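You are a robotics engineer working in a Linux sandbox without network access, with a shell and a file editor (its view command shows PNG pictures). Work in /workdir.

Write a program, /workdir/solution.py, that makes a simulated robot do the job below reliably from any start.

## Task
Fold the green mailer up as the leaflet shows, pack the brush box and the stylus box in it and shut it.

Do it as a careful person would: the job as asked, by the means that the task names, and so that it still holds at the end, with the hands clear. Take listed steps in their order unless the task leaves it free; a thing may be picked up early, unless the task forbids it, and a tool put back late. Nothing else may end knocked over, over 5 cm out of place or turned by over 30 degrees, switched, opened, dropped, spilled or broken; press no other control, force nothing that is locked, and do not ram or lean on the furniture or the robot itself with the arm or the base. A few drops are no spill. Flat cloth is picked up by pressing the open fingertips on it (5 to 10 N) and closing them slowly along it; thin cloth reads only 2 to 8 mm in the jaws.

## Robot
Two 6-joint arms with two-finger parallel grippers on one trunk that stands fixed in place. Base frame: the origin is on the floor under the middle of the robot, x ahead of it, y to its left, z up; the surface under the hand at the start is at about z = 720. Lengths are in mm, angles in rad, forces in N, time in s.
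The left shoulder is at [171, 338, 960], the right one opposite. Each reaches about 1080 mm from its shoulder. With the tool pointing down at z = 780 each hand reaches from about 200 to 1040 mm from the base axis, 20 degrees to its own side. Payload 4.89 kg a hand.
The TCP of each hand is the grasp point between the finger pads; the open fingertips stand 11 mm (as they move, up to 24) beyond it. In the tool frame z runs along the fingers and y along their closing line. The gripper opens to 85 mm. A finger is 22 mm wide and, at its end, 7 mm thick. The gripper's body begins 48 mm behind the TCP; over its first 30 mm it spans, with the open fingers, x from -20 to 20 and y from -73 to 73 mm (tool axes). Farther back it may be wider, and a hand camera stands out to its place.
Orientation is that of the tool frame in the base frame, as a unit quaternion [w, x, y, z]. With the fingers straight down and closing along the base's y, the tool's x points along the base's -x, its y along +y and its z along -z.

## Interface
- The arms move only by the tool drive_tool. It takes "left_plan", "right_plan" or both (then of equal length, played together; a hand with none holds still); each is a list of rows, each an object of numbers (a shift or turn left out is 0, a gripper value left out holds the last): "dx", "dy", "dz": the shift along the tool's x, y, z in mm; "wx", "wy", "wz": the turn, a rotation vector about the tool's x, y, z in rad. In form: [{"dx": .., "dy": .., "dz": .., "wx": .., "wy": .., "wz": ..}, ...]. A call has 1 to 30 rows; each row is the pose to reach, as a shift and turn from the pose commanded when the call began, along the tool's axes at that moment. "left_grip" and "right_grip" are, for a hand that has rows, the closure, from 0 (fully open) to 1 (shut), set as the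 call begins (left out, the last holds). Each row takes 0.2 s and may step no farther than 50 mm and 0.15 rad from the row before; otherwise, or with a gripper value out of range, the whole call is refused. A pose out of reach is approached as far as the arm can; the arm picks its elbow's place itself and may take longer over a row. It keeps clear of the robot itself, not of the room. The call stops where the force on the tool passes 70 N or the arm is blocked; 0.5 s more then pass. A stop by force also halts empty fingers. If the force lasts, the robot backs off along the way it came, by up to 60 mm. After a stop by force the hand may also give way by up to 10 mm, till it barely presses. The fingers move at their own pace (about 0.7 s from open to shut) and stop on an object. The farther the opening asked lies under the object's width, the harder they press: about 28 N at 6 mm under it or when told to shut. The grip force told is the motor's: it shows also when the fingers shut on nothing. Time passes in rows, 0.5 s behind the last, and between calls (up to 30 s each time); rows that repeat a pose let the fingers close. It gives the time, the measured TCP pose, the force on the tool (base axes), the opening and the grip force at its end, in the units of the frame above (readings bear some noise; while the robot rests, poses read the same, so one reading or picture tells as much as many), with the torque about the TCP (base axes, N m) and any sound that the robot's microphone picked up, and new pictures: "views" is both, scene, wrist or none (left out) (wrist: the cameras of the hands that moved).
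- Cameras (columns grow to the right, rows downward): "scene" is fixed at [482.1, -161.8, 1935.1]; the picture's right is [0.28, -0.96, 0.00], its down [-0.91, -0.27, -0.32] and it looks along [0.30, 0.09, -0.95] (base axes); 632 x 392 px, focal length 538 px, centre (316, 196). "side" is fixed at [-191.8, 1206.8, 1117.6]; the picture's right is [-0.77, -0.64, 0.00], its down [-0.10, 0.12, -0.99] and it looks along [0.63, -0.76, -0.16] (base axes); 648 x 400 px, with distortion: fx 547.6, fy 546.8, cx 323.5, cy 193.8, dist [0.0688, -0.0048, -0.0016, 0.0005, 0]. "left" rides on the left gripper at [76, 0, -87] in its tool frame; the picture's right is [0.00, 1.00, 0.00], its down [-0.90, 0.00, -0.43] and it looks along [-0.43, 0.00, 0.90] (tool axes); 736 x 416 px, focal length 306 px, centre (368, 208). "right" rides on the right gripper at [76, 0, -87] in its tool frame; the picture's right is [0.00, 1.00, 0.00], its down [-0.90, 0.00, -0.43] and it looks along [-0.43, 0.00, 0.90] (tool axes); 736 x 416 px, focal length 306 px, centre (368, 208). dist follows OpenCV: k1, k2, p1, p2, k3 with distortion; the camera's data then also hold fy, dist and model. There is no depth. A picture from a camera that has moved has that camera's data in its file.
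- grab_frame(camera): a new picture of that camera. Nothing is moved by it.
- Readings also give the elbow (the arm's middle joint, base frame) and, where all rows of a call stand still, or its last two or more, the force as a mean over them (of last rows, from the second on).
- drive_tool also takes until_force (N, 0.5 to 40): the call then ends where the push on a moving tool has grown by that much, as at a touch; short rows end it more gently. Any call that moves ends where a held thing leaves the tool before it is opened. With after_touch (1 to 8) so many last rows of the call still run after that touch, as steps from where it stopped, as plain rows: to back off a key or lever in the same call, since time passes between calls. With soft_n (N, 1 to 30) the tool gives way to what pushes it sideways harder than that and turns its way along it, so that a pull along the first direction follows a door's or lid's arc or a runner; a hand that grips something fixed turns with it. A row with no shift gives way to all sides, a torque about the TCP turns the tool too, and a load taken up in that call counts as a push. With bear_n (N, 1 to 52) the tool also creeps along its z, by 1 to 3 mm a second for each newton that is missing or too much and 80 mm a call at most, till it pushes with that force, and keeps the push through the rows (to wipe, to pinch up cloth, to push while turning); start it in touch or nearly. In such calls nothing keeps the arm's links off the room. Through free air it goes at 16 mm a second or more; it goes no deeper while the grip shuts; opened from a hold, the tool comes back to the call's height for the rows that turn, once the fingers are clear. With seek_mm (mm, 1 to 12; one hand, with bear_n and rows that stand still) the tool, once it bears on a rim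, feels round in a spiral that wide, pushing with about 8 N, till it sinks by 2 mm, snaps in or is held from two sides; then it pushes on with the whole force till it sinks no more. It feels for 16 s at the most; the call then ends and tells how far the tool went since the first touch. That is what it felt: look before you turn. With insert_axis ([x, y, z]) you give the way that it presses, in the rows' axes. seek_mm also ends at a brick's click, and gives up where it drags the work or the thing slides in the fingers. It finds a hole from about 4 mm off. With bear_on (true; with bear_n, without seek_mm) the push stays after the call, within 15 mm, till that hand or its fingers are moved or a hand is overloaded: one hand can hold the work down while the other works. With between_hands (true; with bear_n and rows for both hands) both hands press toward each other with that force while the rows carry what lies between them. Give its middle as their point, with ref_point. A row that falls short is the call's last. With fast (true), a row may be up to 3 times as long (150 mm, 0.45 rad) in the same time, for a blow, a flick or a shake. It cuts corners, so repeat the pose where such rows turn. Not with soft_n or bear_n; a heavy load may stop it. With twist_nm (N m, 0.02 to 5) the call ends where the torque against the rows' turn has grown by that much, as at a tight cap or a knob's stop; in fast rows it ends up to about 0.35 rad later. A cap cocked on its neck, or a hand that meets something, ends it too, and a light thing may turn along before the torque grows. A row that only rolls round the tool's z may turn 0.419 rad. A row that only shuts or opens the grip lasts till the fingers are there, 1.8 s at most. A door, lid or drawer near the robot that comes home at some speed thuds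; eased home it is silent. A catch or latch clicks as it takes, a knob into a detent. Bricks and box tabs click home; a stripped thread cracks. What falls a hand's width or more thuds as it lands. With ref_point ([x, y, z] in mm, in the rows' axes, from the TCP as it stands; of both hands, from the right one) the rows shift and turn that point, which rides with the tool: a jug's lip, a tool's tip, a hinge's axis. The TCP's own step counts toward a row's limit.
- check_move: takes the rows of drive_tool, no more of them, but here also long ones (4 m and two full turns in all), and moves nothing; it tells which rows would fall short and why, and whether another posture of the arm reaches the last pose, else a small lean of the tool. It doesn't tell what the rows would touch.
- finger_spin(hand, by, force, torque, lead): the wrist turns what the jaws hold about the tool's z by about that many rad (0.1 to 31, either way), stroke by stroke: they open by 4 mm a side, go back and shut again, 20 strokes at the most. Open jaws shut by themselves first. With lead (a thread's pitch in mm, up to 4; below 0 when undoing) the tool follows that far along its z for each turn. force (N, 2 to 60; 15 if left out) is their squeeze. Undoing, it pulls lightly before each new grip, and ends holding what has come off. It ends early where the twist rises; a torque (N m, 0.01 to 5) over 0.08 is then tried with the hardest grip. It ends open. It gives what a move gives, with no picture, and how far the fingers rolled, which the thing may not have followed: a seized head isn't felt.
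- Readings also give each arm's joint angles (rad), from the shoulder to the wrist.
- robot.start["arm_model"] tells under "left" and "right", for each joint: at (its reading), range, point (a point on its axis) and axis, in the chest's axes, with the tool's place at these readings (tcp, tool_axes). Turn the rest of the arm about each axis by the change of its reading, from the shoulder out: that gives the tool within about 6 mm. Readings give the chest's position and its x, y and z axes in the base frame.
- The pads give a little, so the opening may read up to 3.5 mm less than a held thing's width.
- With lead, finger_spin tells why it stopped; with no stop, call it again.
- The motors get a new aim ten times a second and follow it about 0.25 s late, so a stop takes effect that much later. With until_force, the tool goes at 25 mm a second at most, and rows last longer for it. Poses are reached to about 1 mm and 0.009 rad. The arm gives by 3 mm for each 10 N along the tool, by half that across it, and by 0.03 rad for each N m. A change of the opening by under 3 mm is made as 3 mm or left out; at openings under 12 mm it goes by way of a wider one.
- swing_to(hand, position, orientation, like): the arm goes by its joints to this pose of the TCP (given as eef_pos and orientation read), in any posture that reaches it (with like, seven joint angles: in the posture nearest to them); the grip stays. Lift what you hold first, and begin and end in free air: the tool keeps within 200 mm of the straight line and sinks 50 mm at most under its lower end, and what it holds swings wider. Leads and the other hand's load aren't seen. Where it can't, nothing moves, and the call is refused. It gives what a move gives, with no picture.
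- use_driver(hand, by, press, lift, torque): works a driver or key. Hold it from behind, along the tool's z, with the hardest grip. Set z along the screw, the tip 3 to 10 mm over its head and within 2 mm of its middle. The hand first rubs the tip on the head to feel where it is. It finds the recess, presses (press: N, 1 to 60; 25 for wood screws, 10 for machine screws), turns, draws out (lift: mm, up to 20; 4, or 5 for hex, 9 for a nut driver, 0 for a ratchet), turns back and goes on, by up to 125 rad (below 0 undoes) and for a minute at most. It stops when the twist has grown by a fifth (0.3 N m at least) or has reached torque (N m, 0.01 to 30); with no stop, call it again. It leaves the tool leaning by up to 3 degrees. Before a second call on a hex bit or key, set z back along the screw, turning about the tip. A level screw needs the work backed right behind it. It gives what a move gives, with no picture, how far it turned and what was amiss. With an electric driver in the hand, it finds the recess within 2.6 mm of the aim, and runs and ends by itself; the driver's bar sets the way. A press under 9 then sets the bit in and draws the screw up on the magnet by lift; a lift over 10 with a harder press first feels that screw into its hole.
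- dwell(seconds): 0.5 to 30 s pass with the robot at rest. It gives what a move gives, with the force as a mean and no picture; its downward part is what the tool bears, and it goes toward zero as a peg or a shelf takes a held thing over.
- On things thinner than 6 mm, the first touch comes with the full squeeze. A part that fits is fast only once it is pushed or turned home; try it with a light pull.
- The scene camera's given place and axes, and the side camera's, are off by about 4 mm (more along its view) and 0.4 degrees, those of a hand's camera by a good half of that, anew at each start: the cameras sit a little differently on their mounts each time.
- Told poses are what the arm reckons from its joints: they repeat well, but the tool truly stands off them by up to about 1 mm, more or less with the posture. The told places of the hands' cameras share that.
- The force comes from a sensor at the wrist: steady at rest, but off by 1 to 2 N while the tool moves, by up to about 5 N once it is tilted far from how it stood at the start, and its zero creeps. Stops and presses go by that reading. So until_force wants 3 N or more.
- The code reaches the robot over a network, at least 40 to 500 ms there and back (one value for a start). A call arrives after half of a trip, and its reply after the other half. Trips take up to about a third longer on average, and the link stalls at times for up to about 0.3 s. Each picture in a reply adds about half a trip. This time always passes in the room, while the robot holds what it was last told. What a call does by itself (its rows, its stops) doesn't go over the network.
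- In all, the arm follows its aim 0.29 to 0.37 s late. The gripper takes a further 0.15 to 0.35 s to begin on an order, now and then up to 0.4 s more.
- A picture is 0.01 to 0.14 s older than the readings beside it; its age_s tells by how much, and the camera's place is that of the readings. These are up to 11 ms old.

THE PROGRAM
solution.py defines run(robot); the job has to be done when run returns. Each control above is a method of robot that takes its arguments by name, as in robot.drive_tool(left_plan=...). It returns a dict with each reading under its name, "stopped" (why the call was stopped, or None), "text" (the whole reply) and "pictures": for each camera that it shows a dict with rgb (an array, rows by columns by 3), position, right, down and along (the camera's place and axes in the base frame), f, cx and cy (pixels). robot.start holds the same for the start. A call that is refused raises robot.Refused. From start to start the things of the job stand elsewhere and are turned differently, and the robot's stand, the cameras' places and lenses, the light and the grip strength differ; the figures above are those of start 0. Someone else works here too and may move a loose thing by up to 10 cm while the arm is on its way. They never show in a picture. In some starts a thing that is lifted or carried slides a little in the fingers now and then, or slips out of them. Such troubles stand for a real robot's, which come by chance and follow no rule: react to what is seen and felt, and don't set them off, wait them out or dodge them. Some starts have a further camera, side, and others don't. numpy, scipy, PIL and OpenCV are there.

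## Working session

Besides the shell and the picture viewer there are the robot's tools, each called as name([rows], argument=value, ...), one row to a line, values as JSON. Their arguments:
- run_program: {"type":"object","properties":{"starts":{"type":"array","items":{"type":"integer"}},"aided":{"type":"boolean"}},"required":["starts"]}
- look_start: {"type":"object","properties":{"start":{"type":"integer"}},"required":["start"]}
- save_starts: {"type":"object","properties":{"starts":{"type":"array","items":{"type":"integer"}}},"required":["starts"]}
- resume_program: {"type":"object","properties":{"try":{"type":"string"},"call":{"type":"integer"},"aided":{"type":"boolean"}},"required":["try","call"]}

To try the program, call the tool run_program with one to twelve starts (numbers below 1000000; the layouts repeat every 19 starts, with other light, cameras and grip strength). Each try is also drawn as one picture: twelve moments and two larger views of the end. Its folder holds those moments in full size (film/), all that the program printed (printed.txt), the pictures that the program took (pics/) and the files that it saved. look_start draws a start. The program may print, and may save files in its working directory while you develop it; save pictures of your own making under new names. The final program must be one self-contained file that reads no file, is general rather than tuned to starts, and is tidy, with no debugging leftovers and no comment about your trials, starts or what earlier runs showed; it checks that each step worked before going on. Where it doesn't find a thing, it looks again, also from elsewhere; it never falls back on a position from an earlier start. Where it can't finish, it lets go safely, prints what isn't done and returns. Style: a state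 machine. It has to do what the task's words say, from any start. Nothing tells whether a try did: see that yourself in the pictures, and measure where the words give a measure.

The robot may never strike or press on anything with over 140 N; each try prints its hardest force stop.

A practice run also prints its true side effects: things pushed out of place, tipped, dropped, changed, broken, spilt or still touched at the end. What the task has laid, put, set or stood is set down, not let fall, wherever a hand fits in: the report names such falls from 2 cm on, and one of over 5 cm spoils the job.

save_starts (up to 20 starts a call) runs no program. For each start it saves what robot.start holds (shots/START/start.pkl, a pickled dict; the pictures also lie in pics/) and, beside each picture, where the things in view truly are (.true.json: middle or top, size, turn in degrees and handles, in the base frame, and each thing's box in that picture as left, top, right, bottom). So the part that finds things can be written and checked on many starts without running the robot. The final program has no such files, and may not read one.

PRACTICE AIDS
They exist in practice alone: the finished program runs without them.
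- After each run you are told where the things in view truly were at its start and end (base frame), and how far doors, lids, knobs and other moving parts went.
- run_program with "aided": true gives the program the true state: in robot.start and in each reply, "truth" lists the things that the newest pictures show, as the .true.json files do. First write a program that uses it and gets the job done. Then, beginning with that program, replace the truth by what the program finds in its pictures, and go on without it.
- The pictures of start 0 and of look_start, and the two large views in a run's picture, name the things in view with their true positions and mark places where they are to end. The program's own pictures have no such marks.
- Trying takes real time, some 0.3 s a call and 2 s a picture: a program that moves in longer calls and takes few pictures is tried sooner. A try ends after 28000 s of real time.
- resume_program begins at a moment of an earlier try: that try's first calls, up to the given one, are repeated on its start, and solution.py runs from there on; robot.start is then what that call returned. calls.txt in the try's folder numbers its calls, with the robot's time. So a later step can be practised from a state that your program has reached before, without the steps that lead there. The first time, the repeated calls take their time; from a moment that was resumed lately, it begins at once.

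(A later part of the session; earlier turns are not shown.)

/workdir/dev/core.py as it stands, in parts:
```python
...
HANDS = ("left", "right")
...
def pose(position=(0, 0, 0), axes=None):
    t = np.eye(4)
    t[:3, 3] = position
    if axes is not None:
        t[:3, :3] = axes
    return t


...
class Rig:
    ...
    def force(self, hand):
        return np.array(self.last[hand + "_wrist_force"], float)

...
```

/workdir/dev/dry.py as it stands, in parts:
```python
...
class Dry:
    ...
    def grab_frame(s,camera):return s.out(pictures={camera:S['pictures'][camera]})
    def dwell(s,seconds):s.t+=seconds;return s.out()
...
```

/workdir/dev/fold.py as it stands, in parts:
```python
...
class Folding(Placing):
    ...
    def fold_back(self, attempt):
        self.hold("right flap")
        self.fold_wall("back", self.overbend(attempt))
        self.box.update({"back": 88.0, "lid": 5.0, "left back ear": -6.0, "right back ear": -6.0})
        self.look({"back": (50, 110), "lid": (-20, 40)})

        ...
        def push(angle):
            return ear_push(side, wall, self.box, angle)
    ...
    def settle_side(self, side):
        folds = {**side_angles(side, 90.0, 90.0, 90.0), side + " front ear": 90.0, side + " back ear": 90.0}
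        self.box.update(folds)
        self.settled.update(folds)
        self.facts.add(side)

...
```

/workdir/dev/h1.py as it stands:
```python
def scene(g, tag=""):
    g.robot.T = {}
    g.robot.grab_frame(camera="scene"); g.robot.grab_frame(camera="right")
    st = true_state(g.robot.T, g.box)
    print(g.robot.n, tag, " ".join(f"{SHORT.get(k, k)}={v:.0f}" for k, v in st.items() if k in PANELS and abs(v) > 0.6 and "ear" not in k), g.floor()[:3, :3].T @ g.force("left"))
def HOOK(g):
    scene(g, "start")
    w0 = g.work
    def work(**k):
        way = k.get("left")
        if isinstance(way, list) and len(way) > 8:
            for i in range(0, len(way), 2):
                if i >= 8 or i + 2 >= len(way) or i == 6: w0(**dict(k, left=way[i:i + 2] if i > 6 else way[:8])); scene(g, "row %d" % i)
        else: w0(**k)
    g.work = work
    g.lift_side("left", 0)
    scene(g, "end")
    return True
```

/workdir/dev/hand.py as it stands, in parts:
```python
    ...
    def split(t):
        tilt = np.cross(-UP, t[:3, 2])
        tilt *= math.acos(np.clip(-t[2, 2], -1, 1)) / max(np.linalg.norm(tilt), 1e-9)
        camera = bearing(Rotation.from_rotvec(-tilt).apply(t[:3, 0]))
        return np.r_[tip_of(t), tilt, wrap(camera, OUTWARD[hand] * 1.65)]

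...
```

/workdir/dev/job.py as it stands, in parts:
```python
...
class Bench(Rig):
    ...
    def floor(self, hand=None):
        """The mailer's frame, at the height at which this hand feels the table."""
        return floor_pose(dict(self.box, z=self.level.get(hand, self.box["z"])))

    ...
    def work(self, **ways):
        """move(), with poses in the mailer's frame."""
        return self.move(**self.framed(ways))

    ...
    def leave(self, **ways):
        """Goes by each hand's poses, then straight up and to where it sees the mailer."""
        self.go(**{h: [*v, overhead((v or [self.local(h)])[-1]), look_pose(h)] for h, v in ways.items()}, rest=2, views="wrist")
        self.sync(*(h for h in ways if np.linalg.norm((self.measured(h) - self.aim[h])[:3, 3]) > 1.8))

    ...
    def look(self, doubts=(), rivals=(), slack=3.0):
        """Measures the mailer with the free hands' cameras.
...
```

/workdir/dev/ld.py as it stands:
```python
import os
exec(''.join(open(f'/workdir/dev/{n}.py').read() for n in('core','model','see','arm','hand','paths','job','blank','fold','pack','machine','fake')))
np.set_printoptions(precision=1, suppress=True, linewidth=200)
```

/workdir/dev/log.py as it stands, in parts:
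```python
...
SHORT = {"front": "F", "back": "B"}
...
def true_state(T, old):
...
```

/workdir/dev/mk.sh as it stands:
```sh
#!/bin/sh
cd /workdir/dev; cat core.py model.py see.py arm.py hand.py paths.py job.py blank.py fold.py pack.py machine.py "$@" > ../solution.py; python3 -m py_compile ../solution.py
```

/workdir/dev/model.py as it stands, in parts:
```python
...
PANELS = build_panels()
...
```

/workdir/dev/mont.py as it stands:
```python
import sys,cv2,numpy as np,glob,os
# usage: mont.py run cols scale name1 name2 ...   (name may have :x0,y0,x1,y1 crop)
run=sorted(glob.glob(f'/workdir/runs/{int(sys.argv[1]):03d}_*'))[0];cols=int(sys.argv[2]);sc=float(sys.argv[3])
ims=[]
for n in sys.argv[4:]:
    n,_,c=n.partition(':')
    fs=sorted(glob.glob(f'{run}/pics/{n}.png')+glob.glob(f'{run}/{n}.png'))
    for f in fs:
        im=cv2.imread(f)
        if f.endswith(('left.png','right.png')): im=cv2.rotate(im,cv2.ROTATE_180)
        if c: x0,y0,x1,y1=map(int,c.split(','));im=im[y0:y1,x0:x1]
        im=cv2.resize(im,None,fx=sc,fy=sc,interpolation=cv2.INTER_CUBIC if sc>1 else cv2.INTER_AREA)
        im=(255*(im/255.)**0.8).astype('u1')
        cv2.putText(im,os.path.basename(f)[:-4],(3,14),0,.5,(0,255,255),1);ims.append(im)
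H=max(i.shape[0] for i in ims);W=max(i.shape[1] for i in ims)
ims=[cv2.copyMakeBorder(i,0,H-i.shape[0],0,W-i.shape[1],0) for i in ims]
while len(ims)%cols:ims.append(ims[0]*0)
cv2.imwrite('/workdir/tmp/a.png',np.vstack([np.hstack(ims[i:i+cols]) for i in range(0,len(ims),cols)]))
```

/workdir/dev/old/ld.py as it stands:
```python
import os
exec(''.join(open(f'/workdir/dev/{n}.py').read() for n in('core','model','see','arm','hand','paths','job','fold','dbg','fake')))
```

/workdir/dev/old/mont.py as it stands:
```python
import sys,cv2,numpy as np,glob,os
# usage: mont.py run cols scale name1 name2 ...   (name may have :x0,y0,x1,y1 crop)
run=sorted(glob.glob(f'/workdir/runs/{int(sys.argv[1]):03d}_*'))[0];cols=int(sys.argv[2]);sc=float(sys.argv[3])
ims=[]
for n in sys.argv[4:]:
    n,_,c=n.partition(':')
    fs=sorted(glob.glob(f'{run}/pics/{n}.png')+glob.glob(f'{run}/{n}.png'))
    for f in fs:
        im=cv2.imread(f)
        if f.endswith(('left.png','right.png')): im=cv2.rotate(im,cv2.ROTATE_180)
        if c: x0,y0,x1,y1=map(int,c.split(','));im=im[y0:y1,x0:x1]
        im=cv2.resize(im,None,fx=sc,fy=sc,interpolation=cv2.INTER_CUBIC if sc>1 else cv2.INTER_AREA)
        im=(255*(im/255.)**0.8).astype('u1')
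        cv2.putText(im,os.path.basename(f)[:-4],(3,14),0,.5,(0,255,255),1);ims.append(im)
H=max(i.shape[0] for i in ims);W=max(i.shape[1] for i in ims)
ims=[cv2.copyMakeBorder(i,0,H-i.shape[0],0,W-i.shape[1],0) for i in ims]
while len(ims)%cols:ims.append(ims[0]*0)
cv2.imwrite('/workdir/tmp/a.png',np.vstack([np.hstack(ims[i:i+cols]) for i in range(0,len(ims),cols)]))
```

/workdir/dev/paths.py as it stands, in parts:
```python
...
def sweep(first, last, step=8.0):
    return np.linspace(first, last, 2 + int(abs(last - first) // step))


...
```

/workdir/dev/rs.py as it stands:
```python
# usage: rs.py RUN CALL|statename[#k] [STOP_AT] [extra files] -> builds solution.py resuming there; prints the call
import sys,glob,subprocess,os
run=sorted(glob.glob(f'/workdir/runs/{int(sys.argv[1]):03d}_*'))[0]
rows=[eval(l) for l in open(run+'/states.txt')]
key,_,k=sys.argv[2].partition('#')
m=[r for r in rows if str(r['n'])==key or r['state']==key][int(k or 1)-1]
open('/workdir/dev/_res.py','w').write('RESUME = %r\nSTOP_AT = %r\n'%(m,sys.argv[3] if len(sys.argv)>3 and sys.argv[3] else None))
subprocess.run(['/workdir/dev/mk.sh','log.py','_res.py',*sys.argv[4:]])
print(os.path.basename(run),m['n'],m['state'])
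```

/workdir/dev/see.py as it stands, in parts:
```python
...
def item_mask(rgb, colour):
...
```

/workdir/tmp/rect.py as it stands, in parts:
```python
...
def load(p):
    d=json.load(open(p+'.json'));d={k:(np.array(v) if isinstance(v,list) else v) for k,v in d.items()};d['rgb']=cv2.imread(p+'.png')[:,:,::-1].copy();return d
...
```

```bash
cd /workdir/dev && python3 - <<'EOF'
for f in('rs.py','mont.py'):
    p=open(f).read()
    p=p.replace("sorted(glob.glob(f'/workdir/runs/{int(sys.argv[1]):03d}_*'))[0]","sorted(glob.glob('/workdir/runs/%03d_start%s'%(int(sys.argv[1].split('_')[0]),(sys.argv[1].split('_')+['*'])[1])))[0]")
    open(f,'w').write(p)
EOF
cat > tr.sh <<'EOF'
#!/bin/sh
# tr.sh 35_7 [from-regex] [to-regex] [width]: trace excerpt; without regex only states and looks
d=$(ls -d /workdir/runs/$(printf %03d ${1%_*})_start$(case $1 in *_*) echo ${1#*_};; *) echo '*';; esac) | head -1)
if [ -z "$2" ]; then grep -E "^(==|  look|!!)" $d/trace.txt | cut -c1-${4:-220}; else sed -n "/$2/,/${3:-^XXX}/p" $d/trace.txt | grep -v " views:" | sed 's/<[a-z_]*:[0-9]*\(<[a-z_:0-9<]*\)\? / /; s/; the commanded pose.*//; s/stopped in //' | cut -c1-${4:-200}; fi
EOF
chmod +x tr.sh; python3 rs.py 35_7 "lift the left side" "" h1.py
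```

```text
035_start7 105 lift the left side
```

resume_program(try="035_start7", call=105, aided=true)

```text
start 7: the program ran to its end; ended at 395 s after 30 calls; force stops 0; side effects: post box front is still touched; picture: runs/036_start7/film.png
truly, at the start (base frame, mm): green mailer middle [826.0, -2.0, 721.0], turned 91.0 degrees; brush box middle [947.0, -244.0, 729.0], turned 63.0 degrees; green mailer inside top [822.0, -2.0, 723.0], turned 91.0 degrees; stylus box middle [931.0, 276.0, 729.0], turned -68.0 degrees; green mailer left lid wing middle [667.0, -102.0, 721.0], turned to 0.0 degrees (shut 90.0, open 0.0); green mailer left inner wall middle [828.0, -183.0, 721.0], turned to -0.0 degrees (shut 90.0, open 0.0); green mailer left back ear middle [748.0, -110.0, 721.0], turned to 0.0 degrees (shut 90.0, open 0.0); green mailer left wall top middle [827.0, -152.0, 721.0], turned to -0.0 degrees (shut 90.0, open 0.0); green mailer left outer wall middle [827.0, -119.0, 721.0], turned to -0.0 degrees (shut 90.0, open 0.0); green mailer right lid wing middle [665.0, 94.0, 721.0], turned to 0.0 degrees (shut 90.0, open 0.0); green mailer right inner wall middle [823.0, 180.0, 721.0], turned to -0.0 degrees (shut 90.0, open 0.0); green mailer lid middle [666.0, -4.0, 721.0], turned to -0.0 degrees (shut 90.0, open 0.0); green mailer right back ear middle [745.0, 105.0, 721.0], turned to 0.0 degrees (shut 90.0, open 0.0); green mailer tuck flap middle [591.0, -5.0, 721.0], turned to -0.0 degrees (shut 90.0, open 0.0); green mailer right wall top middle [824.0, 148.0, 721.0], turned to -0.0 degrees (shut 90.0, open 0.0); green mailer back wall middle [745.0, -3.0, 721.0], turned to -0.0 degrees (shut 90.0, open 0.0)
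truly, at the end (base frame, mm): green mailer middle [686.0, -12.0, 722.0], turned -51.0 degrees; brush box middle [947.0, -244.0, 729.0], turned 63.0 degrees; green mailer inside top [689.0, -9.0, 723.0], turned -51.0 degrees; stylus box middle [931.0, 276.0, 729.0], turned -68.0 degrees; green mailer front wall middle [645.0, -44.0, 750.0], turned to 89.7 degrees (shut 90.0, open 0.0); green mailer right front ear middle [715.0, -95.0, 749.0], turned to 92.8 degrees (shut 90.0, open 0.0); green mailer right outer wall middle [759.0, -104.0, 722.0], turned to 0.9 degrees (shut 90.0, open 0.0); green mailer right back ear middle [772.0, -53.0, 756.0], turned to 87.1 degrees (shut 90.0, open 0.0); green mailer back wall middle [735.0, 28.0, 748.0], turned to 66.8 degrees (shut 90.0, open 0.0); green mailer right wall top middle [779.0, -129.0, 722.0], turned to -0.4 degrees (shut 90.0, open 0.0); green mailer left front ear middle [611.0, 36.0, 749.0], turned to 93.0 degrees (shut 90.0, open 0.0); green mailer lid middle [752.0, 41.0, 824.0], turned to 12.0 degrees (shut 90.0, open 0.0); green mailer right lid wing middle [813.0, -36.0, 824.0], turned to 0.0 degrees (shut 90.0, open 0.0); green mailer right inner wall middle [799.0, -154.0, 723.0], turned to 0.4 degrees (shut 90.0, open 0.0); green mailer left back ear middle [666.0, 80.0, 756.0], turned to 92.1 degrees (shut 90.0, open 0.0); green mailer left outer wall middle [617.0, 75.0, 741.0], turned to 41.3 degrees (shut 90.0, open 0.0)
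truly, parts that move: green mailer left lid wing turns from 90 (shut) to 0 (open) degrees: 0 at the start, -0.6 to 70.6 on the way, 39.1 at the end; green mailer left inner wall turns from 90 (shut) to 0 (open) degrees: -0 at the start, -0 to 12.7 on the way, 0.5 at the end; green mailer left back ear turns from 90 (shut) to 0 (open) degrees: 0 at the start, -24 to 155.3 on the way, 92.1 at the end; green mailer left wall top turns from 90 (shut) to 0 (open) degrees: -0 at the start, -0 to 14.8 on the way, 2.4 at the end; green mailer left outer wall turns from 90 (shut) to 0 (open) degrees: -0 at the start, -0 to 77.1 on the way, 41.3 at the end; green mailer right lid wing turns from 90 (shut) to 0 (open) degrees: 0 at the start, 0 to 0 on the way, 0 at the end; green mailer right inner wall turns from 90 (shut) to 0 (open) degrees: -0 at the start, -0 to 0.4 on the way, 0.4 at the end; green mailer lid turns from 90 (shut) to 0 (open) degrees: -0 at the start, -0 to 33.7 on the way, 12 at the end
107 start F=90 B=88 lid=14 [-0.3  0.2  0.4]
115 row 6 F=90 B=88 lid=14 lo=30 lt=15 li=13 [-1.9 -0.3  1.1]
118 row 8 F=90 B=88 lid=14 lo=42 lt=13 li=10 [-2.6 -0.4  1.4]
121 row 10 F=90 B=88 lid=14 lo=52 lt=12 li=9 [-1.1 -0.7  0.6]
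124 row 12 F=90 B=87 lid=14 lo=59 lt=12 li=11 lw=2 [-10.4   0.5   0.8]
127 row 14 F=90 B=66 lo=70 lt=13 li=10 lw=57 ro=1 [-3.3  0.1  0.3]
130 row 16 F=90 B=63 lo=76 lt=12 li=9 lw=70 ro=1 [-2.5 -0.1  0.7]
135 end F=90 B=67 lid=12 lo=41 ro=1 [-0.3 -0.   0.1]
```

```bash
cd /workdir/runs && tail -12 030_start7/printed.txt | cut -c1-250; tail -3 030_start7/calls.txt; tail -22 031_start7/solution.py | cut -c1-220; head -8 031_start7/printed.txt | cut -c1-200
```

```text
  File "solution.py", line 1117, in run
    g.fold_tuck()
    ~~~~~~~~~~~^^
  File "solution.py", line 991, in fold_tuck
    self.hold_down("right", ridge("right", 28), 20)
    ~~~~~~~~~~~~~~^^^^^^^^^^^^^^^^^^^^^^^^^^^^^^^^^
  File "solution.py", line 840, in hold_down
    self.press(hand, t, newtons)
    ~~~~~~~~~~^^^^^^^^^^^^^^^^^^
  File "solution.py", line 815, in press
    raise Trouble("the %s hand finds nothing firm to hold down" % hand)
<run_path>.Trouble: the right hand finds nothing firm to hold down
255 585.8 s drive_tool
256 587.1 s drive_tool
257 588.5 s drive_tool
            if not all("green mailer " + k in T for k in ("lid", "tuck flap", "left lid wing")): T.update(truth_of(g.robot.grab_frame(camera=c)))
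        T = {k: v for k, v in T.items() if not any(w in k for w in ("ear", "outer", "inner", "wall top"))}
    sh(g, "", [hand]); print("      ", tstr({"truth": list(T.values())}))
def resumed7(robot):
    g = Job(Spy(robot), robot.start["arm_model"])
    g.box = {'x': 685.49, 'y': -16.23, 'z': 719.33, 'yaw': -53.33}
    for c, e in (('left', (-1.07,1.48,0.99,0.006,-0.236,0.129)), ('right', (0.92,-2.56,-1.48,-0.09,-0.132,-0.063))):
        g.box.update({(c, i): v for i, v in enumerate(e)})
    g.level = {'left': 719.78, 'right': 718.88}
    return g
def sh(g, tag, hands=HANDS):
    show(g, tag, hands, g.floor())
SLOW = False
LIDPEEK = True
def run(robot):
    g = resumed7(robot); g.box.update({'x': 682.5, 'y': -16.3, 'yaw': -52.1, 'back': 89, 'lid': 12.4, 'tuck': 0, 'front': 90})
    for s in HANDS:
        g.box.update(side_angles(s, 90.0, 90.0, 90.0)); g.box.update({s + ' front ear': 90, s + ' back ear': 90})
    g.fold_wings()
    if g.box["left wing"] < 80: return
    g.fold_tuck()
    g.shut_lid()
[562] upright: L p[-106.    46.6  123.2] f[-1.4 -1.2  7. ] g2.8 R p[105.3  45.9 122.3] f[-0.5  0.4  3.2] g2.8
[562] : L p[-106.    46.6  123.2] f[-1.4 -1.2  7. ] g2.8
       M[683, -17, 722] yaw-52 t1 lid=7
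[566] folded: L p[-76.2  18.9 120.1] f[0.8 0.  5.5] g3.1 R p[ 76.7  18.8 119.6] f[ 2.1 -0.2  3.2] g2.8
[566] : L p[-76.2  18.9 120.1] f[0.8 0.  5.5] g3.1
       M[681, -16, 724] yaw-53 t2 lid=9 lw=92 rw=91
[570] lowered: L p[-76.9 -16.8  70.9] f[ 1.1 -3.   1.7] g2.8 R p[ 75.8 -17.1  71.5] f[1.7 0.4 1.6] g2.8
[570] : L p[-76.9 -16.8  70.9] f[ 1.1 -3.   1.7] g2.8
```

```bash
cd /workdir/dev && cat > r240.py <<'EOF'
RESUME = dict(n=240, state="lean the lid back", attempts={}, job={})
def HOOK(g):
    g.box = {'x': 682.5, 'y': -16.3, 'z': 719.33, 'yaw': -52.1, 'back': 89., 'lid': 12.4, 'tuck': 0., 'front': 90.}
    for c, e in (('left', (-1.07,1.48,0.99,0.006,-0.236,0.129)), ('right', (0.92,-2.56,-1.48,-0.09,-0.132,-0.063))):
        g.box.update({(c, i): v for i, v in enumerate(e)})
    g.level = {'left': 719.78, 'right': 718.88}
    g.facts |= {"found", "calibrated"}
    g.work_place = np.array([680., -20]); g.turning_place = np.array([776., -20])
    for s in HANDS: g.settle_side(s)
    g.leave(left=[], right=[]); g.look()
EOF
./mk.sh log.py r240.py
```

```text
(no output)
```

resume_program(try="030_start7", call=240, aided=true)

```text
start 7: the program ran to its end; ended at 673 s after 62 calls; force stops 0; side effects: none; picture: runs/037_start7/film.png
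truly, at the start (base frame, mm): green mailer middle [826.0, -2.0, 721.0], turned 91.0 degrees; brush box middle [947.0, -244.0, 729.0], turned 63.0 degrees; green mailer inside top [822.0, -2.0, 723.0], turned 91.0 degrees; stylus box middle [931.0, 276.0, 729.0], turned -68.0 degrees; green mailer left lid wing middle [667.0, -102.0, 721.0], turned to 0.0 degrees (shut 90.0, open 0.0); green mailer left inner wall middle [828.0, -183.0, 721.0], turned to -0.0 degrees (shut 90.0, open 0.0); green mailer left back ear middle [748.0, -110.0, 721.0], turned to 0.0 degrees (shut 90.0, open 0.0); green mailer left wall top middle [827.0, -152.0, 721.0], turned to -0.0 degrees (shut 90.0, open 0.0); green mailer left outer wall middle [827.0, -119.0, 721.0], turned to -0.0 degrees (shut 90.0, open 0.0); green mailer right lid wing middle [665.0, 94.0, 721.0], turned to 0.0 degrees (shut 90.0, open 0.0); green mailer right inner wall middle [823.0, 180.0, 721.0], turned to -0.0 degrees (shut 90.0, open 0.0); green mailer lid middle [666.0, -4.0, 721.0], turned to -0.0 degrees (shut 90.0, open 0.0); green mailer right back ear middle [745.0, 105.0, 721.0], turned to 0.0 degrees (shut 90.0, open 0.0); green mailer tuck flap middle [591.0, -5.0, 721.0], turned to -0.0 degrees (shut 90.0, open 0.0); green mailer right wall top middle [824.0, 148.0, 721.0], turned to -0.0 degrees (shut 90.0, open 0.0); green mailer back wall middle [745.0, -3.0, 721.0], turned to -0.0 degrees (shut 90.0, open 0.0)
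truly, at the end (base frame, mm): green mailer middle [683.0, -16.0, 721.0], turned -52.0 degrees; brush box middle [947.0, -244.0, 729.0], turned 63.0 degrees; green mailer inside top [686.0, -14.0, 723.0], turned -52.0 degrees; stylus box middle [931.0, 276.0, 729.0], turned -68.0 degrees; leaflet middle [1120.0, -399.0, 853.0], turned -94.0 degrees; green mailer right lid wing middle [807.0, -45.0, 821.0], turned to 0.0 degrees (shut 90.0, open 0.0); green mailer left lid wing middle [686.0, 110.0, 822.0], turned to 1.3 degrees (shut 90.0, open 0.0); green mailer left wall top middle [631.0, 51.0, 779.0], turned to 92.8 degrees (shut 90.0, open 0.0); green mailer right wall top middle [735.0, -84.0, 780.0], turned to 89.1 degrees (shut 90.0, open 0.0); green mailer right outer wall middle [737.0, -87.0, 751.0], turned to 89.5 degrees (shut 90.0, open 0.0); green mailer right inner wall middle [733.0, -81.0, 751.0], turned to 90.2 degrees (shut 90.0, open 0.0); green mailer left outer wall middle [629.0, 54.0, 751.0], turned to 89.5 degrees (shut 90.0, open 0.0); green mailer left inner wall middle [633.0, 48.0, 751.0], turned to 86.5 degrees (shut 90.0, open 0.0); green mailer right front ear middle [712.0, -102.0, 749.0], turned to 89.4 degrees (shut 90.0, open 0.0); green mailer left back ear middle [654.0, 69.0, 749.0], turned to 89.4 degrees (shut 90.0, open 0.0); green mailer tuck flap middle [780.0, 58.0, 884.0], turned to -0.0 degrees (shut 90.0, open 0.0)
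truly, parts that move: green mailer left lid wing turns from 90 (shut) to 0 (open) degrees: 0 at the start, 0 to 1.3 on the way, 1.3 at the end; green mailer left inner wall turns from 90 (shut) to 0 (open) degrees: -0 at the start, -0 to 86.5 on the way, 86.5 at the end; green mailer left back ear turns from 90 (shut) to 0 (open) degrees: 0 at the start, 0 to 89.4 on the way, 89.4 at the end; green mailer left wall top turns from 90 (shut) to 0 (open) degrees: -0 at the start, -0 to 92.8 on the way, 92.8 at the end; green mailer left outer wall turns from 90 (shut) to 0 (open) degrees: -0 at the start, -0 to 89.5 on the way, 89.5 at the end; green mailer right lid wing turns from 90 (shut) to 0 (open) degrees: 0 at the start, 0 to 0 on the way, 0 at the end; green mailer right inner wall turns from 90 (shut) to 0 (open) degrees: -0 at the start, -0 to 90.2 on the way, 90.2 at the end; green mailer lid turns from 90 (shut) to 0 (open) degrees: -0 at the start, -58.1 to 12.4 on the way, -32.9 at the end
[265] pack the brush box: the brush box does not stay in sight
while letting go: the right arm fell short of its pose
while letting go: the right arm fell short of its pose
[271] pack the brush box: the right arm fell short of its pose
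[280] pack the brush box: the right arm fell short of its pose
while letting go: the right arm fell short of its pose
while letting go: the right arm fell short of its pose
[285] pack the brush box: the right arm fell short of its pose
[294] pack the brush box: the right arm fell short of its pose
while letting go: the right arm fell short of its pose
while letting go: the right arm fell short of its pose
while letting go: the right arm fell short of its pose
while letting go: the right arm fell short of its pose
not done: pack the brush box
t673 fmax9 repeats: {'pack the brush box': 5}
```

```bash
cd /workdir/dev && ./tr.sh 37 "." "#3" 330; ls ../runs/037_start7/pics/*.png | xargs -n1 basename | tr '\n' ' '
```

```text
241 t556.9 leave:883<HOOK:1729 L6 p[-135.7  -65.6  290. ] f[-0.6 -0.1  0.4] g0.0 R6 p[135.2 -66.3 289.8] f[ 0.8 -0.5 -0.8] g0.0
  look(0.1s) 241: F=90(-1) lid=12(+3) tuck=-0(-2) lt=93(-3) li=86(+4) x=682(+0.9) y=-17(-0.2) yaw=-52(-0.4) B=?(88)
== lean the lid back #1 call 241 t557
242 t560.1 enter:879 L11 p[-34.1 -52.   32.1] f[-1.8  0.3  1.2] g30.1
243 t562.8 hold:911 L7 p[-33.9 -52.1  31.5] f[-1.9 -0.   1.3] g2.8
244 t563.9 hold:914 L2 p[-33.6 -51.9  31.4] f[-4.7 -0.3  8.1] g2.8
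245 t567.5 enter:879 L0 p[-33.5 -51.9  31.3] f[-2.8 -0.4  7.1] g2.8 R14 p[ 44.9   5.1 121.8] f[ 1.3 -0.3 -2.4] g0.0
246 t571.8 bend:1138 L0 p[-33.1 -50.8  30.8] f[-2.2  1.1  6.2] g3.1 R18 p[ 45.1 118.7  99.9] f[ 0.4 -2.4  0.4] g0.0
247 t578.4 bend:1139 L0 p[-33.1 -50.8  30.8] f[-2.1  1.4  5.5] g3.1
248 t580.5 bend:1140 L0 p[-33.2 -51.2  30.8] f[-1.5  0.8  5.7] g2.8 R7 p[ 45.3  58.9 137.7] f[ 1.  -0.2 -1.8] g0.0
249 t583.8 leave:883 L0 p[-33.3 -51.3  30.7] f[-2.7  0.2  5.9] g2.8 R13 p[134.8 -66.4 290. ] f[ 0.1 -0.2 -0.9] g0.0
  look(0.1s) 249: F=90(-1) B=89(-1) lid=-33(+3) lt=93(-3) li=86(+4) x=683(-0.8) y=-16(+0.2) yaw=-52(-0.4) tuck=?(-2)
== pack the brush box #1 call 249 t584
250 t585.7 release:925 L5 p[-34.5 -51.7  31.7] f[-1.4 -0.   0.2] g30.1
251 t588.8 leave:883 L12 p[-135.6  -66.2  290.3] f[-0.6 -0.2  0.4] g30.1
  look(0.1s) 252: F=90(-1) lid=-33(+4) tuck=-0(-1) lt=93(-3) li=86(+4) x=683(+0.7) y=-17(-0.2) yaw=-52(-0.3) B=?(88)
254 t593.1 approach:1388<<genexpr>:1404 R10 p[345.   68.  111.8] f[ 0.6 -0.4 -0.4] g56.1
255 t594.5 approach:1391<<genexpr>:1404 R3 p[344.4  66.6 185.6] f[ 0.6 -0.6 -0.2] g56.1 | right hand out of reach, approached as far as the arm can: row 3 (row 3: joint 3 at its end (1 is at the shoulder); shor
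257 t596.4 approach:1388<<genexpr>:1404 R5 p[344.9  65.4  90.5] f[ 0.3 -0.4  0. ] g56.1
258 t597.9 approach:1391<<genexpr>:1404 R3 p[344.5  66.1 186.3] f[-0.1 -0.6 -0.1] g56.1
260 t599.8 approach:1388<<genexpr>:1404 R5 p[344.7  66.1  90. ] f[ 0.1 -0.6 -0.1] g56.1
261 t601.4 approach:1391<<genexpr>:1404 R3 p[344.7  65.6 185.6] f[ 0.1 -0.3 -0.4] g56.1
263 t603.3 approach:1388<<genexpr>:1404 R5 p[344.7  64.9  90.7] f[ 0.3 -0.5 -0.3] g56.1
264 t604.7 approach:1391<<genexpr>:1404 R3 p[344.1  65.4 185.8] f[ 0.3 -0.1 -0.1] g56.1
!! the brush box does not stay in sight
266 t606.5 recover:1513 L5 p[-136.9  -66.3  290.3] f[-0.4 -0.4  0.1] g30.1 R5 p[344.2  64.9 185.4] f[ 0.6  0.1 -0.2] g56.1
267 t607.7 recover:1514 L5 p[-136.9  -66.2  290.4] f[-0.6 -0.3  0. ] g30.1 R5 p[343.1  63.2 204.2] f[ 0.3 -0.1 -0.4] g56.1 | right hand out of reach, approached as far as the arm can: row 2 (row 2: joint 3 at its end (1 is at the shoulder); shor
268 t609.4 recover:1513 L5 p[-136.9  -66.3  290.3] f[-0.6 -0.4  0. ] g30.1 R5 p[343.1  63.2 204.1] f[ 0.4 -0.2 -0.7] g56.1
269 t610.5 recover:1514 L4 p[-136.8  -66.2  290.3] f[-0.5 -0.4  0.1] g30.1 R4 p[342.6  61.7 215.1] f[ 0.5 -0.3 -0.4] g56.1 | right hand out of reach, approached as far as the arm can: row 2 (row 2: joint 3 at its end (1 is at the shoulder); shor
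== pack the brush box #2 call 269 t610
270 t612.1 stand_back:888 L4 p[-264.8  -65.6  291. ] f[ 0.1 -0.8  0.1] g30.1
271 t615.4 peek:1454 R12 p[-25.4 -11.6 168. ] f[ 0.7 -0.3 -0.3] g56.1
!! the right arm fell short of its pose
272 t617.1 recover:1513 L5 p[-264.6  -65.9  290.2] f[-0.4 -0.5  0.9] g30.1 R5 p[-25.3 -11.6 168.1] f[ 0.7 -0.3 -0.2] g56.1
273 t618.9 recover:1514 L5 p[-264.6  -65.9  290.1] f[-0.4 -0.4  0.7] g30.1 R5 p[-25.6 -11.9 238.9] f[ 0.7 -0.3 -0.7] g56.1
274 t621.2 leave:883 L8 p[-134.9  -65.5  290.9] f[-0.6 -0.4  0.4] g30.1 R8 p[136.4 -65.5 294.1] f[ 0.9 -0.4 -1. ] g56.1
  look(2.4s) 274: F=90(+28) lid=-33(+4) tuck=-0(-0) lt=93(-3) li=86(+4) x=682(+0.6) y=-17(-0.9) yaw=-52(-0.2) B=?(87)
== pack the brush box #3 call 274 t621
275 t625.2 stand_back:888 L4 p[-265.6  -65.3  291.4] f[-0.  -0.2  0.1] g30.1
276 t627.4 peek:1454 R7 p[-24.9 -12.2 204.6] f[ 0.9 -0.4 -0.1] g56.1
277 t629.6 leave:883 R7 p[136.3 -65.5 294.7] f[ 0.9 -0.6 -0.7] g56.1
279 t632.5 approach:1388<<genexpr>:1404 R10 p[343.7  70.9 112.2] f[ 0.8 -0.2 -0.1] g56.1
280 t633.9 approach:1391<<genexpr>:1404 R3 p[342.6  69.7 175.2] f[ 0.5 -0.2 -0.4] g56.1 | right hand out of reach, approached as far as the arm can: row 3 (row 3: joint 3 at its end (1 is at the shoulder); shor
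!! the right arm fell short of its pose
281 t635.6 recover:1513 L5 p[-265.2  -65.5  291.3] f[-0.7 -0.2  0.2] g30.1 R5 p[342.6  69.6 175.2] f[ 0.7 -0.4 -0.4] g56.1
282 t636.8 recover:1514 L5 p[-265.2  -65.5  291.3] f[-0.4 -0.4  0.2] g30.1 R5 p[342.3  68.1 188.9] f[ 0.4 -0.1 -0.3] g56.1 | right hand out of reach, approached as far as the arm can: row 2 (row 2: joint 3 at its end (1 is at the shoulder); shor
283 t638.5 recover:1513 L5 p[-265.2  -65.5  291.3] f[-0.4 -0.1  0.4] g30.1 R5 p[342.3  68.1 188.7] f[ 0.4 -0.2 -0.3] g56.1
284 t639.6 recover:1514 L5 p[-265.2  -65.5  291.3] f[-0.6 -0.2  0.3] g30.1 R5 p[341.6  66.1 200.2] f[ 0.5 -0.  -0.9] g56.1 | right hand out of reach, approached as far as the arm can: row 2 (row 2: joint 3 at its end (1 is at the shoulder); shor
== pack the brush box #4 call 284 t640
285 t642.9 peek:1454 R12 p[-25.8 -12.8 153.8] f[ 0.5  0.1 -0.2] g56.1
!! the right arm fell short of its pose
286 t644.7 recover:1513 L5 p[-265.2  -65.5  291.3] f[-0.2 -0.2  0.6] g30.1 R5 p[-25.7 -12.9 153.8] f[ 0.4  0.1 -0.5] g56.1
287 t646.4 recover:1514 L5 p[-265.1  -65.5  291.3] f[-0.1 -0.2  0.7] g30.1 R5 p[-25.7 -13.2 224. ] f[ 0.8  0.  -0.7] g56.1
288 t648.6 leave:883 L7 p[-135.   -65.4  290.8] f[-0.5 -0.6  0.2] g30.1 R7 p[135.8 -65.8 294.4] f[ 0.4 -0.2 -1.2] g56.1
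  look(2.4s) 288: F=90(+29) lid=-33(+6) tuck=-0(-2) lt=93(-3) li=86(+4) x=682(+0.5) y=-17(-0.5) yaw=-52(-0.2) B=?(86)
== pack the brush box #5 call 288 t649
289 t652.7 stand_back:888 L4 p[-265.5  -65.9  290.4] f[-0.6 -0.6  0.3] g30.1
290 t654.8 peek:1454 R7 p[-25.  -12.1 204.5] f[ 0.6  0.3 -0.6] g56.1
291 t657.0 leave:883 R7 p[136.  -65.5 294.8] f[ 0.5 -0.3 -1.1] g56.1
293 t660.0 approach:1388<<genexpr>:1404 R10 p[344.8  70.2 113.4] f[0.3 0.  0. ] g56.1
294 t661.4 approach:1391<<genexpr>:1404 R3 p[344.2  69.2 176.7] f[ 0.6 -0.1  0. ] g56.1 | right hand out of reach, approached as far as the arm can: row 3 (row 3: joint 3 at its end (1 is at the shoulder); shor
!! the right arm fell short of its pose
295 t663.1 recover:1513 L5 p[-265.   -65.8  290.5] f[-0.6 -0.6  0.5] g30.1 R5 p[344.1  69.1 176.5] f[ 0.7 -0.1 -0.4] g56.1
296 t664.2 recover:1514 L5 p[-265.1  -65.7  290.4] f[-0.3 -0.4  0.4] g30.1 R5 p[342.8  68.4 189.7] f[ 0.5  0.2 -0.2] g56.1 | right hand out of reach, approached as far as the arm can: row 2 (row 2: joint 3 at its end (1 is at the shoulder); shor
297 t665.9 recover:1513 L5 p[-265.   -65.7  290.5] f[-0.6 -0.7  0.5] g30.1 R5 p[342.9  68.2 189.7] f[0.3 0.  0. ] g56.1
298 t667.0 recover:1514 L5 p[-265.1  -65.7  290.5] f[-0.3 -0.4  0.7] g30.1 R5 p[342.7  66.2 201.6] f[ 0.7 -0.1 -0.3] g56.1 | right hand out of reach, approached as far as the arm can: row 2 (row 2: joint 3 at its end (1 is at the shoulder); shor
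299 t668.8 recover:1513 L5 p[-265.1  -65.7  290.5] f[-0.3 -0.5  0.5] g30.1 R5 p[342.7  66.3 201.5] f[ 0.6  0.1 -0.4] g56.1
300 t669.9 recover:1514 L4 p[-265.   -65.7  290.5] f[-0.3 -0.6  0.5] g30.1 R4 p[341.5  64.2 213.5] f[ 0.5 -0.2  0. ] g56.1 | right hand out of reach, approached as far as the arm can: row 2 (row 2: joint 3 at its end (1 is at the shoulder); shor
301 t671.6 recover:1513 L5 p[-265.   -65.7  290.5] f[-0.2 -0.2  0.3] g30.1 R5 p[341.5  64.1 213.5] f[ 0.4 -0.5  0. ] g56.1
302 t672.8 recover:1514 L3 p[-265.1  -65.7  290.5] f[-0.5 -0.5  0.5] g30.1 R3 p[340.3  63.4 225.1] f[ 0.7 -0.1 -0.5] g56.1 | right hand out of reach, approached as far as the arm can: row 2 (row 2: joint 3 at its end (1 is at the shoulder); shor
295_right.png 296_left.png 296_right.png 305_right.png 307_left.png 308_right.png 309_scene.png 310_right.png 312_scene.png 313_right.png 315_scene.png 316_right.png 318_scene.png 319_right.png 321_scene.png 327_right.png 330_left.png 330_right.png 332_right.png 333_right.png 334_scene.png 335_right.png 341_right.png 344_left.png 344_right.png 346_right.png 347_right.png 348_scene.png 349_right.png 
```

```bash
cd /workdir/dev && python3 mont.py 37 2 0.8 310_right 313_right 305_right 327_right; ./tr.sh 35_7 "== fold the back wall" "== fold the right back" 200
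cat >> log.py <<'EOF'
def scene(g, tag="", cams=("scene", "right", "left")):
    g.robot.T = {}
    for c in cams: g.robot.grab_frame(camera=c)
    st = true_state(g.robot.T, g.box)
    print(g.robot.n, tag, " ".join(f"{SHORT.get(k, k)}={v:.0f}" for k, v in st.items() if k in PANELS and abs(v) > 0.6 and k not in g.settled), *(g.floor()[:3, :3].T @ g.force(h) for h in HANDS))
EOF
cat > h1.py <<'EOF'
def HOOK(g):
    def bend(hand, push, first, last, back_to, seconds=8.0):
        g.work(**{hand: [push(a) for a in sweep(first, 120, 12)]}, step=15, rest=1); scene(g, "120")
        for a in (135, 146, last):
            g.work(**{hand: push(a)}, step=15, rest=1); scene(g, a)
        g.dwell(seconds); scene(g, "held")
        for a in (135, 110, 70):
            g.work(**{hand: push(a)}, step=15, rest=1); scene(g, a)
    g.bend = bend
    g.fold_back(0)
    return True
EOF
python3 rs.py 35_7 "fold the back wall" "" h1.py
```

```text
== fold the back wall #1 call 58 t185
59 t189.9 leave:883 L19 p[-135.4  -66.2  290.2] f[-0.   0.3  0. ] g0.0
  look(0.1s) 60: F=89(-1) lid=16(-2) tuck=0(-1) lfe=-23(+2) rfe=-23(+4) x=687(-0.5) y=-11(-1.0) yaw=-51(-0.5) B=?(60)
61 t193.8 enter:879 R10 p[161.7   0.3  30.9] f[ 0.1 -0.3 -0.4] g72.5
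62 t195.1 press:892 R3 p[161.9   0.6  12. ] f[-0.  -0.2 -0.7] g72.5
63 t197.9 press:894 R7 p[161.9   1.3   5. ] f[-4.9 -4.  24.4] g75.3
64 t199.2 press:899 R3 p[161.7   1.7   4.5] f[-6.3 -5.  29.9] g76.3
65 t204.8 enter:879 L20 p[-20.  192.5  32. ] f[-2.6  1.8  1.6] g0.0 R0 p[161.8   1.7   4.6] f[-5.9 -5.  30. ] g76.3
66 t209.5 bend:1138 L20 p[-19.3  24.1  28.3] f[-3.6 10.2 16.5] g0.0 R0 p[162.4   1.3   4.5] f[-4.5 -4.7 29.5] g76.3
67 t218.1 bend:1139 L0 p[-19.4  22.1  25.5] f[-2.5  6.  11.7] g0.0 R0 p[162.6   1.3   4.6] f[-4.4 -5.1 29.3] g76.9
68 t220.9 bend:1140 L10 p[-20.5  76.4  37. ] f[-2.8  1.1  1.6] g0.0 R0 p[162.7   1.4   4.6] f[-4.6 -5.3 29.8] g76.9
69 t226.7 leave:883 L25 p[-135.   -65.6  289.8] f[0.1 0.1 0.3] g0.0 R0 p[162.7   1.4   4.6] f[-4.5 -4.9 29.7] g76.9
  look(0.3s) 69: F=87(-1) B=88(+3) lid=14(-5) tuck=0(+2) lbe=-10(-1) rfe=-23(+3) rbe=-10(+4) x=685(+1.0) y=-13(-1.1) yaw=-51(-0.3) lfe=?(-21)
== fold the right back ear #1 call 69 t227
035_start7 58 fold the back wall
```

View /workdir/tmp/a.png

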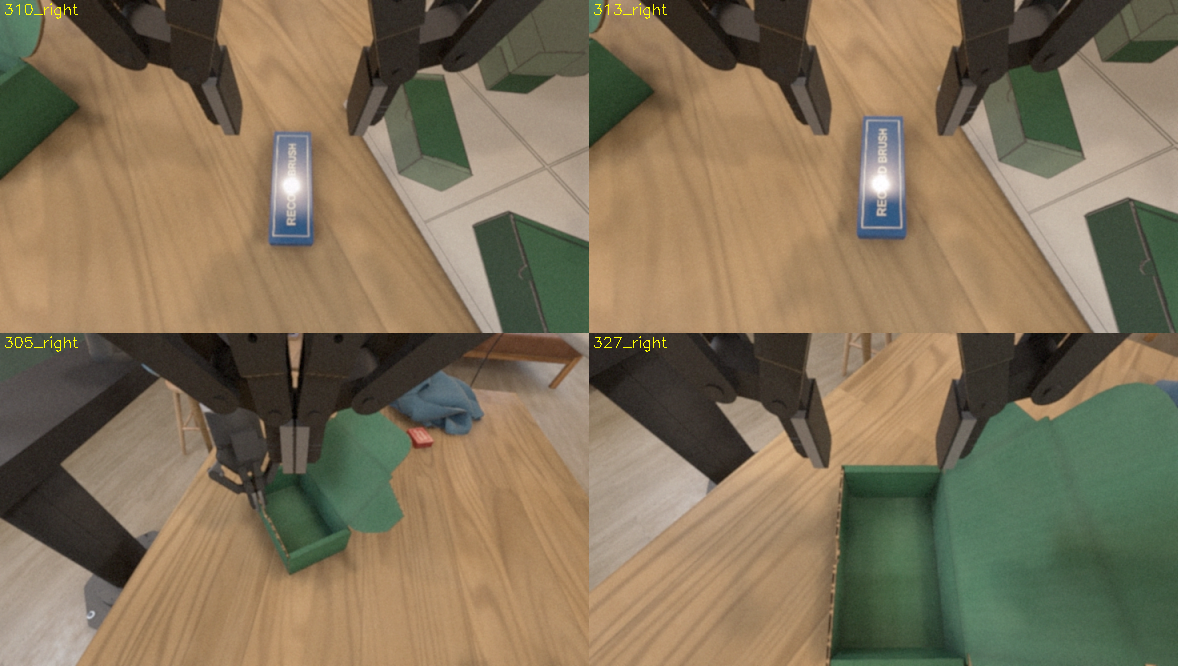

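resume_program(try="035_start7", call=58, aided=true)

```text
start 7: the program ran to its end; ended at 235 s after 40 calls; force stops 0; side effects: post box right inner is still touched; picture: runs/038_start7/film.png
truly, at the start (base frame, mm): green mailer middle [826.0, -2.0, 721.0], turned 91.0 degrees; brush box middle [947.0, -244.0, 729.0], turned 63.0 degrees; green mailer inside top [822.0, -2.0, 723.0], turned 91.0 degrees; stylus box middle [931.0, 276.0, 729.0], turned -68.0 degrees; green mailer left lid wing middle [667.0, -102.0, 721.0], turned to 0.0 degrees (shut 90.0, open 0.0); green mailer left inner wall middle [828.0, -183.0, 721.0], turned to -0.0 degrees (shut 90.0, open 0.0); green mailer left back ear middle [748.0, -110.0, 721.0], turned to 0.0 degrees (shut 90.0, open 0.0); green mailer left wall top middle [827.0, -152.0, 721.0], turned to -0.0 degrees (shut 90.0, open 0.0); green mailer left outer wall middle [827.0, -119.0, 721.0], turned to -0.0 degrees (shut 90.0, open 0.0); green mailer right lid wing middle [665.0, 94.0, 721.0], turned to 0.0 degrees (shut 90.0, open 0.0); green mailer right inner wall middle [823.0, 180.0, 721.0], turned to -0.0 degrees (shut 90.0, open 0.0); green mailer lid middle [666.0, -4.0, 721.0], turned to -0.0 degrees (shut 90.0, open 0.0); green mailer right back ear middle [745.0, 105.0, 721.0], turned to 0.0 degrees (shut 90.0, open 0.0); green mailer tuck flap middle [591.0, -5.0, 721.0], turned to -0.0 degrees (shut 90.0, open 0.0); green mailer right wall top middle [824.0, 148.0, 721.0], turned to -0.0 degrees (shut 90.0, open 0.0); green mailer back wall middle [745.0, -3.0, 721.0], turned to -0.0 degrees (shut 90.0, open 0.0)
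truly, at the end (base frame, mm): green mailer middle [686.0, -13.0, 722.0], turned -51.0 degrees; brush box middle [947.0, -244.0, 729.0], turned 63.0 degrees; green mailer inside top [689.0, -10.0, 723.0], turned -51.0 degrees; stylus box middle [931.0, 276.0, 729.0], turned -68.0 degrees; green mailer right inner wall middle [800.0, -153.0, 721.0], turned to 0.4 degrees (shut 90.0, open 0.0); green mailer right wall top middle [780.0, -129.0, 721.0], turned to -0.4 degrees (shut 90.0, open 0.0); green mailer right outer wall middle [760.0, -104.0, 722.0], turned to -0.0 degrees (shut 90.0, open 0.0); green mailer right back ear middle [797.0, -60.0, 749.0], turned to -11.0 degrees (shut 90.0, open 0.0); green mailer right front ear middle [704.0, -133.0, 749.0], turned to -22.7 degrees (shut 90.0, open 0.0); green mailer right lid wing middle [780.0, -62.0, 829.0], turned to 0.0 degrees (shut 90.0, open 0.0); green mailer back wall middle [726.0, 20.0, 751.0], turned to 88.5 degrees (shut 90.0, open 0.0); green mailer front wall middle [644.0, -46.0, 750.0], turned to 86.8 degrees (shut 90.0, open 0.0); green mailer lid middle [718.0, 14.0, 828.0], turned to 14.2 degrees (shut 90.0, open 0.0); green mailer tuck flap middle [705.0, 4.0, 902.0], turned to 0.0 degrees (shut 90.0, open 0.0); green mailer left lid wing middle [656.0, 90.0, 829.0], turned to 0.1 degrees (shut 90.0, open 0.0); green mailer left back ear middle [662.0, 106.0, 749.0], turned to -11.0 degrees (shut 90.0, open 0.0)
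truly, parts that move: green mailer left lid wing turns from 90 (shut) to 0 (open) degrees: 0 at the start, -0.6 to 5.6 on the way, 0.1 at the end; green mailer left inner wall turns from 90 (shut) to 0 (open) degrees: -0 at the start, -0 to -0 on the way, 0 at the end; green mailer left back ear turns from 90 (shut) to 0 (open) degrees: 0 at the start, -24.7 to 0.1 on the way, -11 at the end; green mailer left wall top turns from 90 (shut) to 0 (open) degrees: -0 at the start, -0 to -0 on the way, 0 at the end; green mailer left outer wall turns from 90 (shut) to 0 (open) degrees: -0 at the start, -0 to 0.1 on the way, 0 at the end; green mailer right lid wing turns from 90 (shut) to 0 (open) degrees: 0 at the start, 0 to 0 on the way, 0 at the end; green mailer right inner wall turns from 90 (shut) to 0 (open) degrees: -0 at the start, -0 to 0.6 on the way, 0.4 at the end; green mailer lid turns from 90 (shut) to 0 (open) degrees: -0 at the start, -0 to 33.7 on the way, 14.2 at the end
69 120 F=89 B=121 lid=16 lw=1 rfe=-23 [-2.9  5.6  1.8] [-5.9 -4.6 30.2]
73 135 F=89 B=134 lid=16 lw=1 rfe=-23 [-1.5  3.2  3.7] [-5.7 -4.7 30.1]
77 146 F=89 B=140 lid=16 lbe=-6 lw=1 rfe=-23 rbe=-6 [-1.7  6.7  7.7] [-3.7 -5.6 30.4]
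81 156.52173913043478 F=88 B=144 lid=11 lbe=-16 rfe=-23 rbe=-16 [-3.6  8.3 15.3] [-2.8 -5.5 30. ]
85 held F=87 B=147 lid=7 lbe=-25 rfe=-23 rbe=-25 [-3.1  6.  11.4] [-2.7 -5.6 30.1]
89 135 F=87 B=134 lid=14 lbe=-11 rfe=-23 rbe=-11 [-1.3  2.2  1.4] [-3.7 -4.4 29.4]
93 110 F=87 B=109 lid=14 lbe=-11 rfe=-23 rbe=-11 [-3.   2.3  1.4] [-3.9 -4.6 29.2]
97 70 B=88 lid=14 lbe=-11 rfe=-23 rbe=-11 [-2.6  1.7  1.2] [-3.9 -4.8 29.2]
```

```bash
cd /workdir/runs && for r in 025 026 027 028 029; do echo "--$r"; grep -h "B=" ${r}_start7/printed.txt | grep -v look | sed 's/M\[[^]]*\]//; s/ [lr][fb]e=[-0-9]*//g' | uniq | cut -c1-110 | awk 'NR%2==1' | head -12; done
cd /workdir/dev; cat > ../tmp/t12.py <<'EOF'
exec(open('/workdir/dev/ld.py').read())
import json
def pic(run,n):
    d=json.load(open(f'/workdir/runs/{run}/pics/{n}.json'));d={k:(np.array(v) if isinstance(v,list) else v) for k,v in d.items()}
    d['rgb']=cv2.imread(f'/workdir/runs/{run}/pics/{n}.png')[:,:,::-1].copy();d['hidden']=np.zeros(d['rgb'].shape[:2],bool);return d
v=pic('037_start7','310_right');print({k:x for k,x in v.items() if k not in('rgb','hidden')})
m=item_mask(v['rgb'],'blue');cv2.imwrite('/workdir/tmp/a.png',np.hstack([v['rgb'][60:300,280:460,::-1],np.dstack([m[60:300,280:460]*255]*3).astype('u1')]))
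for y in range(115,250,10):print(y,v['rgb'][y,350],v['rgb'][y,368],v['rgb'][y,390])
EOF
python3 ../tmp/t12.py
```

```text
--025
        yaw-52 t0 F=90 B=74 lo=80 lt=7 li=7 lw=1
        yaw-52 t0 F=90 B=74 lo=90 lt=4 li=3 lw=1
        yaw-52 t0 F=90 B=74 lo=91 lt=36 li=13 lid=12 lw=1
        yaw-52 t0 F=90 B=75 lo=90 lt=68 li=23 lid=12 lw=1
        yaw-52 t0 F=90 B=75 lo=88 lt=65 li=71 lid=12 lw=1
        yaw-52 t0 F=90 B=75 lo=89 lt=56 li=104 lid=12 lw=1
        yaw-52 t0 F=90 B=76 lo=90 lt=56 li=122 lw=1
--026
        yaw-52 t0 F=90 B=77 lo=90 lt=57 li=122 lw=1
        yaw-52 t0 F=90 B=78 lo=90 lt=58 li=121 lw=1
        yaw-51 t6 F=89 B=78 lo=58 ro=6 lt=36 li=73 lid=12 lw=1
--027
        yaw-52 t1 F=91 B=93 lo=43 lid=12 lw=1
        yaw-52 t0 F=90 B=84 lo=90 lt=4 li=3 lid=12 lw=1
        yaw-52 t0 F=90 B=84 lo=91 lt=35 li=13 lid=12 lw=1
        yaw-52 t0 F=90 B=84 lo=90 lt=78 li=11 lid=12 lw=1
        yaw-52 t0 F=90 B=85 lo=88 lt=95 li=38 lid=12 lw=1
        yaw-52 t0 F=90 B=86 lo=89 lt=98 li=63 lid=12 lw=1
        yaw-52 t0 F=90 B=85 lo=90 lt=72 li=109 lid=12 lw=1
--028
        yaw-53 t0 F=90 B=84 lo=90 lt=80 li=99 lid=12
        yaw-53 t0 F=90 B=83 lo=90 lt=80 rt=1 li=99 ri=1
--029
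        yaw-52 t0 F=90 B=84 lo=90 ro=78 lt=80 rt=12 li=99 ri=6
{'position': array([ 913.8, -317.4,  938.3]), 'right': array([-0.9,  0.4, -0. ]), 'down': array([0.4, 0.8, 0.4]), 'along': array([ 0.2,  0.4, -0.9]), 'f': 305.9, 'cx': 368.0, 'cy': 208.0, 'age_s': 0.107}
115 [ 44  73 107] [ 42  72 107] [ 44  72 108]
125 [135 135 143] [ 32  65 102] [ 54  80 110]
135 [144 138 143] [176 168 162] [ 59  77 104]
145 [164 162 162] [158 153 150] [ 87  96 119]
155 [173 173 170] [185 175 170] [128 127 138]
165 [187 179 177] [215 206 198] [154 147 151]
175 [190 183 181] [243 240 241] [193 180 176]
185 [189 180 177] [249 244 251] [199 190 185]
195 [185 177 172] [230 222 216] [198 186 182]
205 [174 165 166] [210 198 187] [188 181 178]
215 [157 153 155] [195 183 176] [154 149 153]
225 [149 147 149] [167 158 146] [153 149 149]
235 [132 130 140] [163 156 155] [115 117 130]
245 [ 98 108 127] [117 123 137] [ 94 101 116]
```

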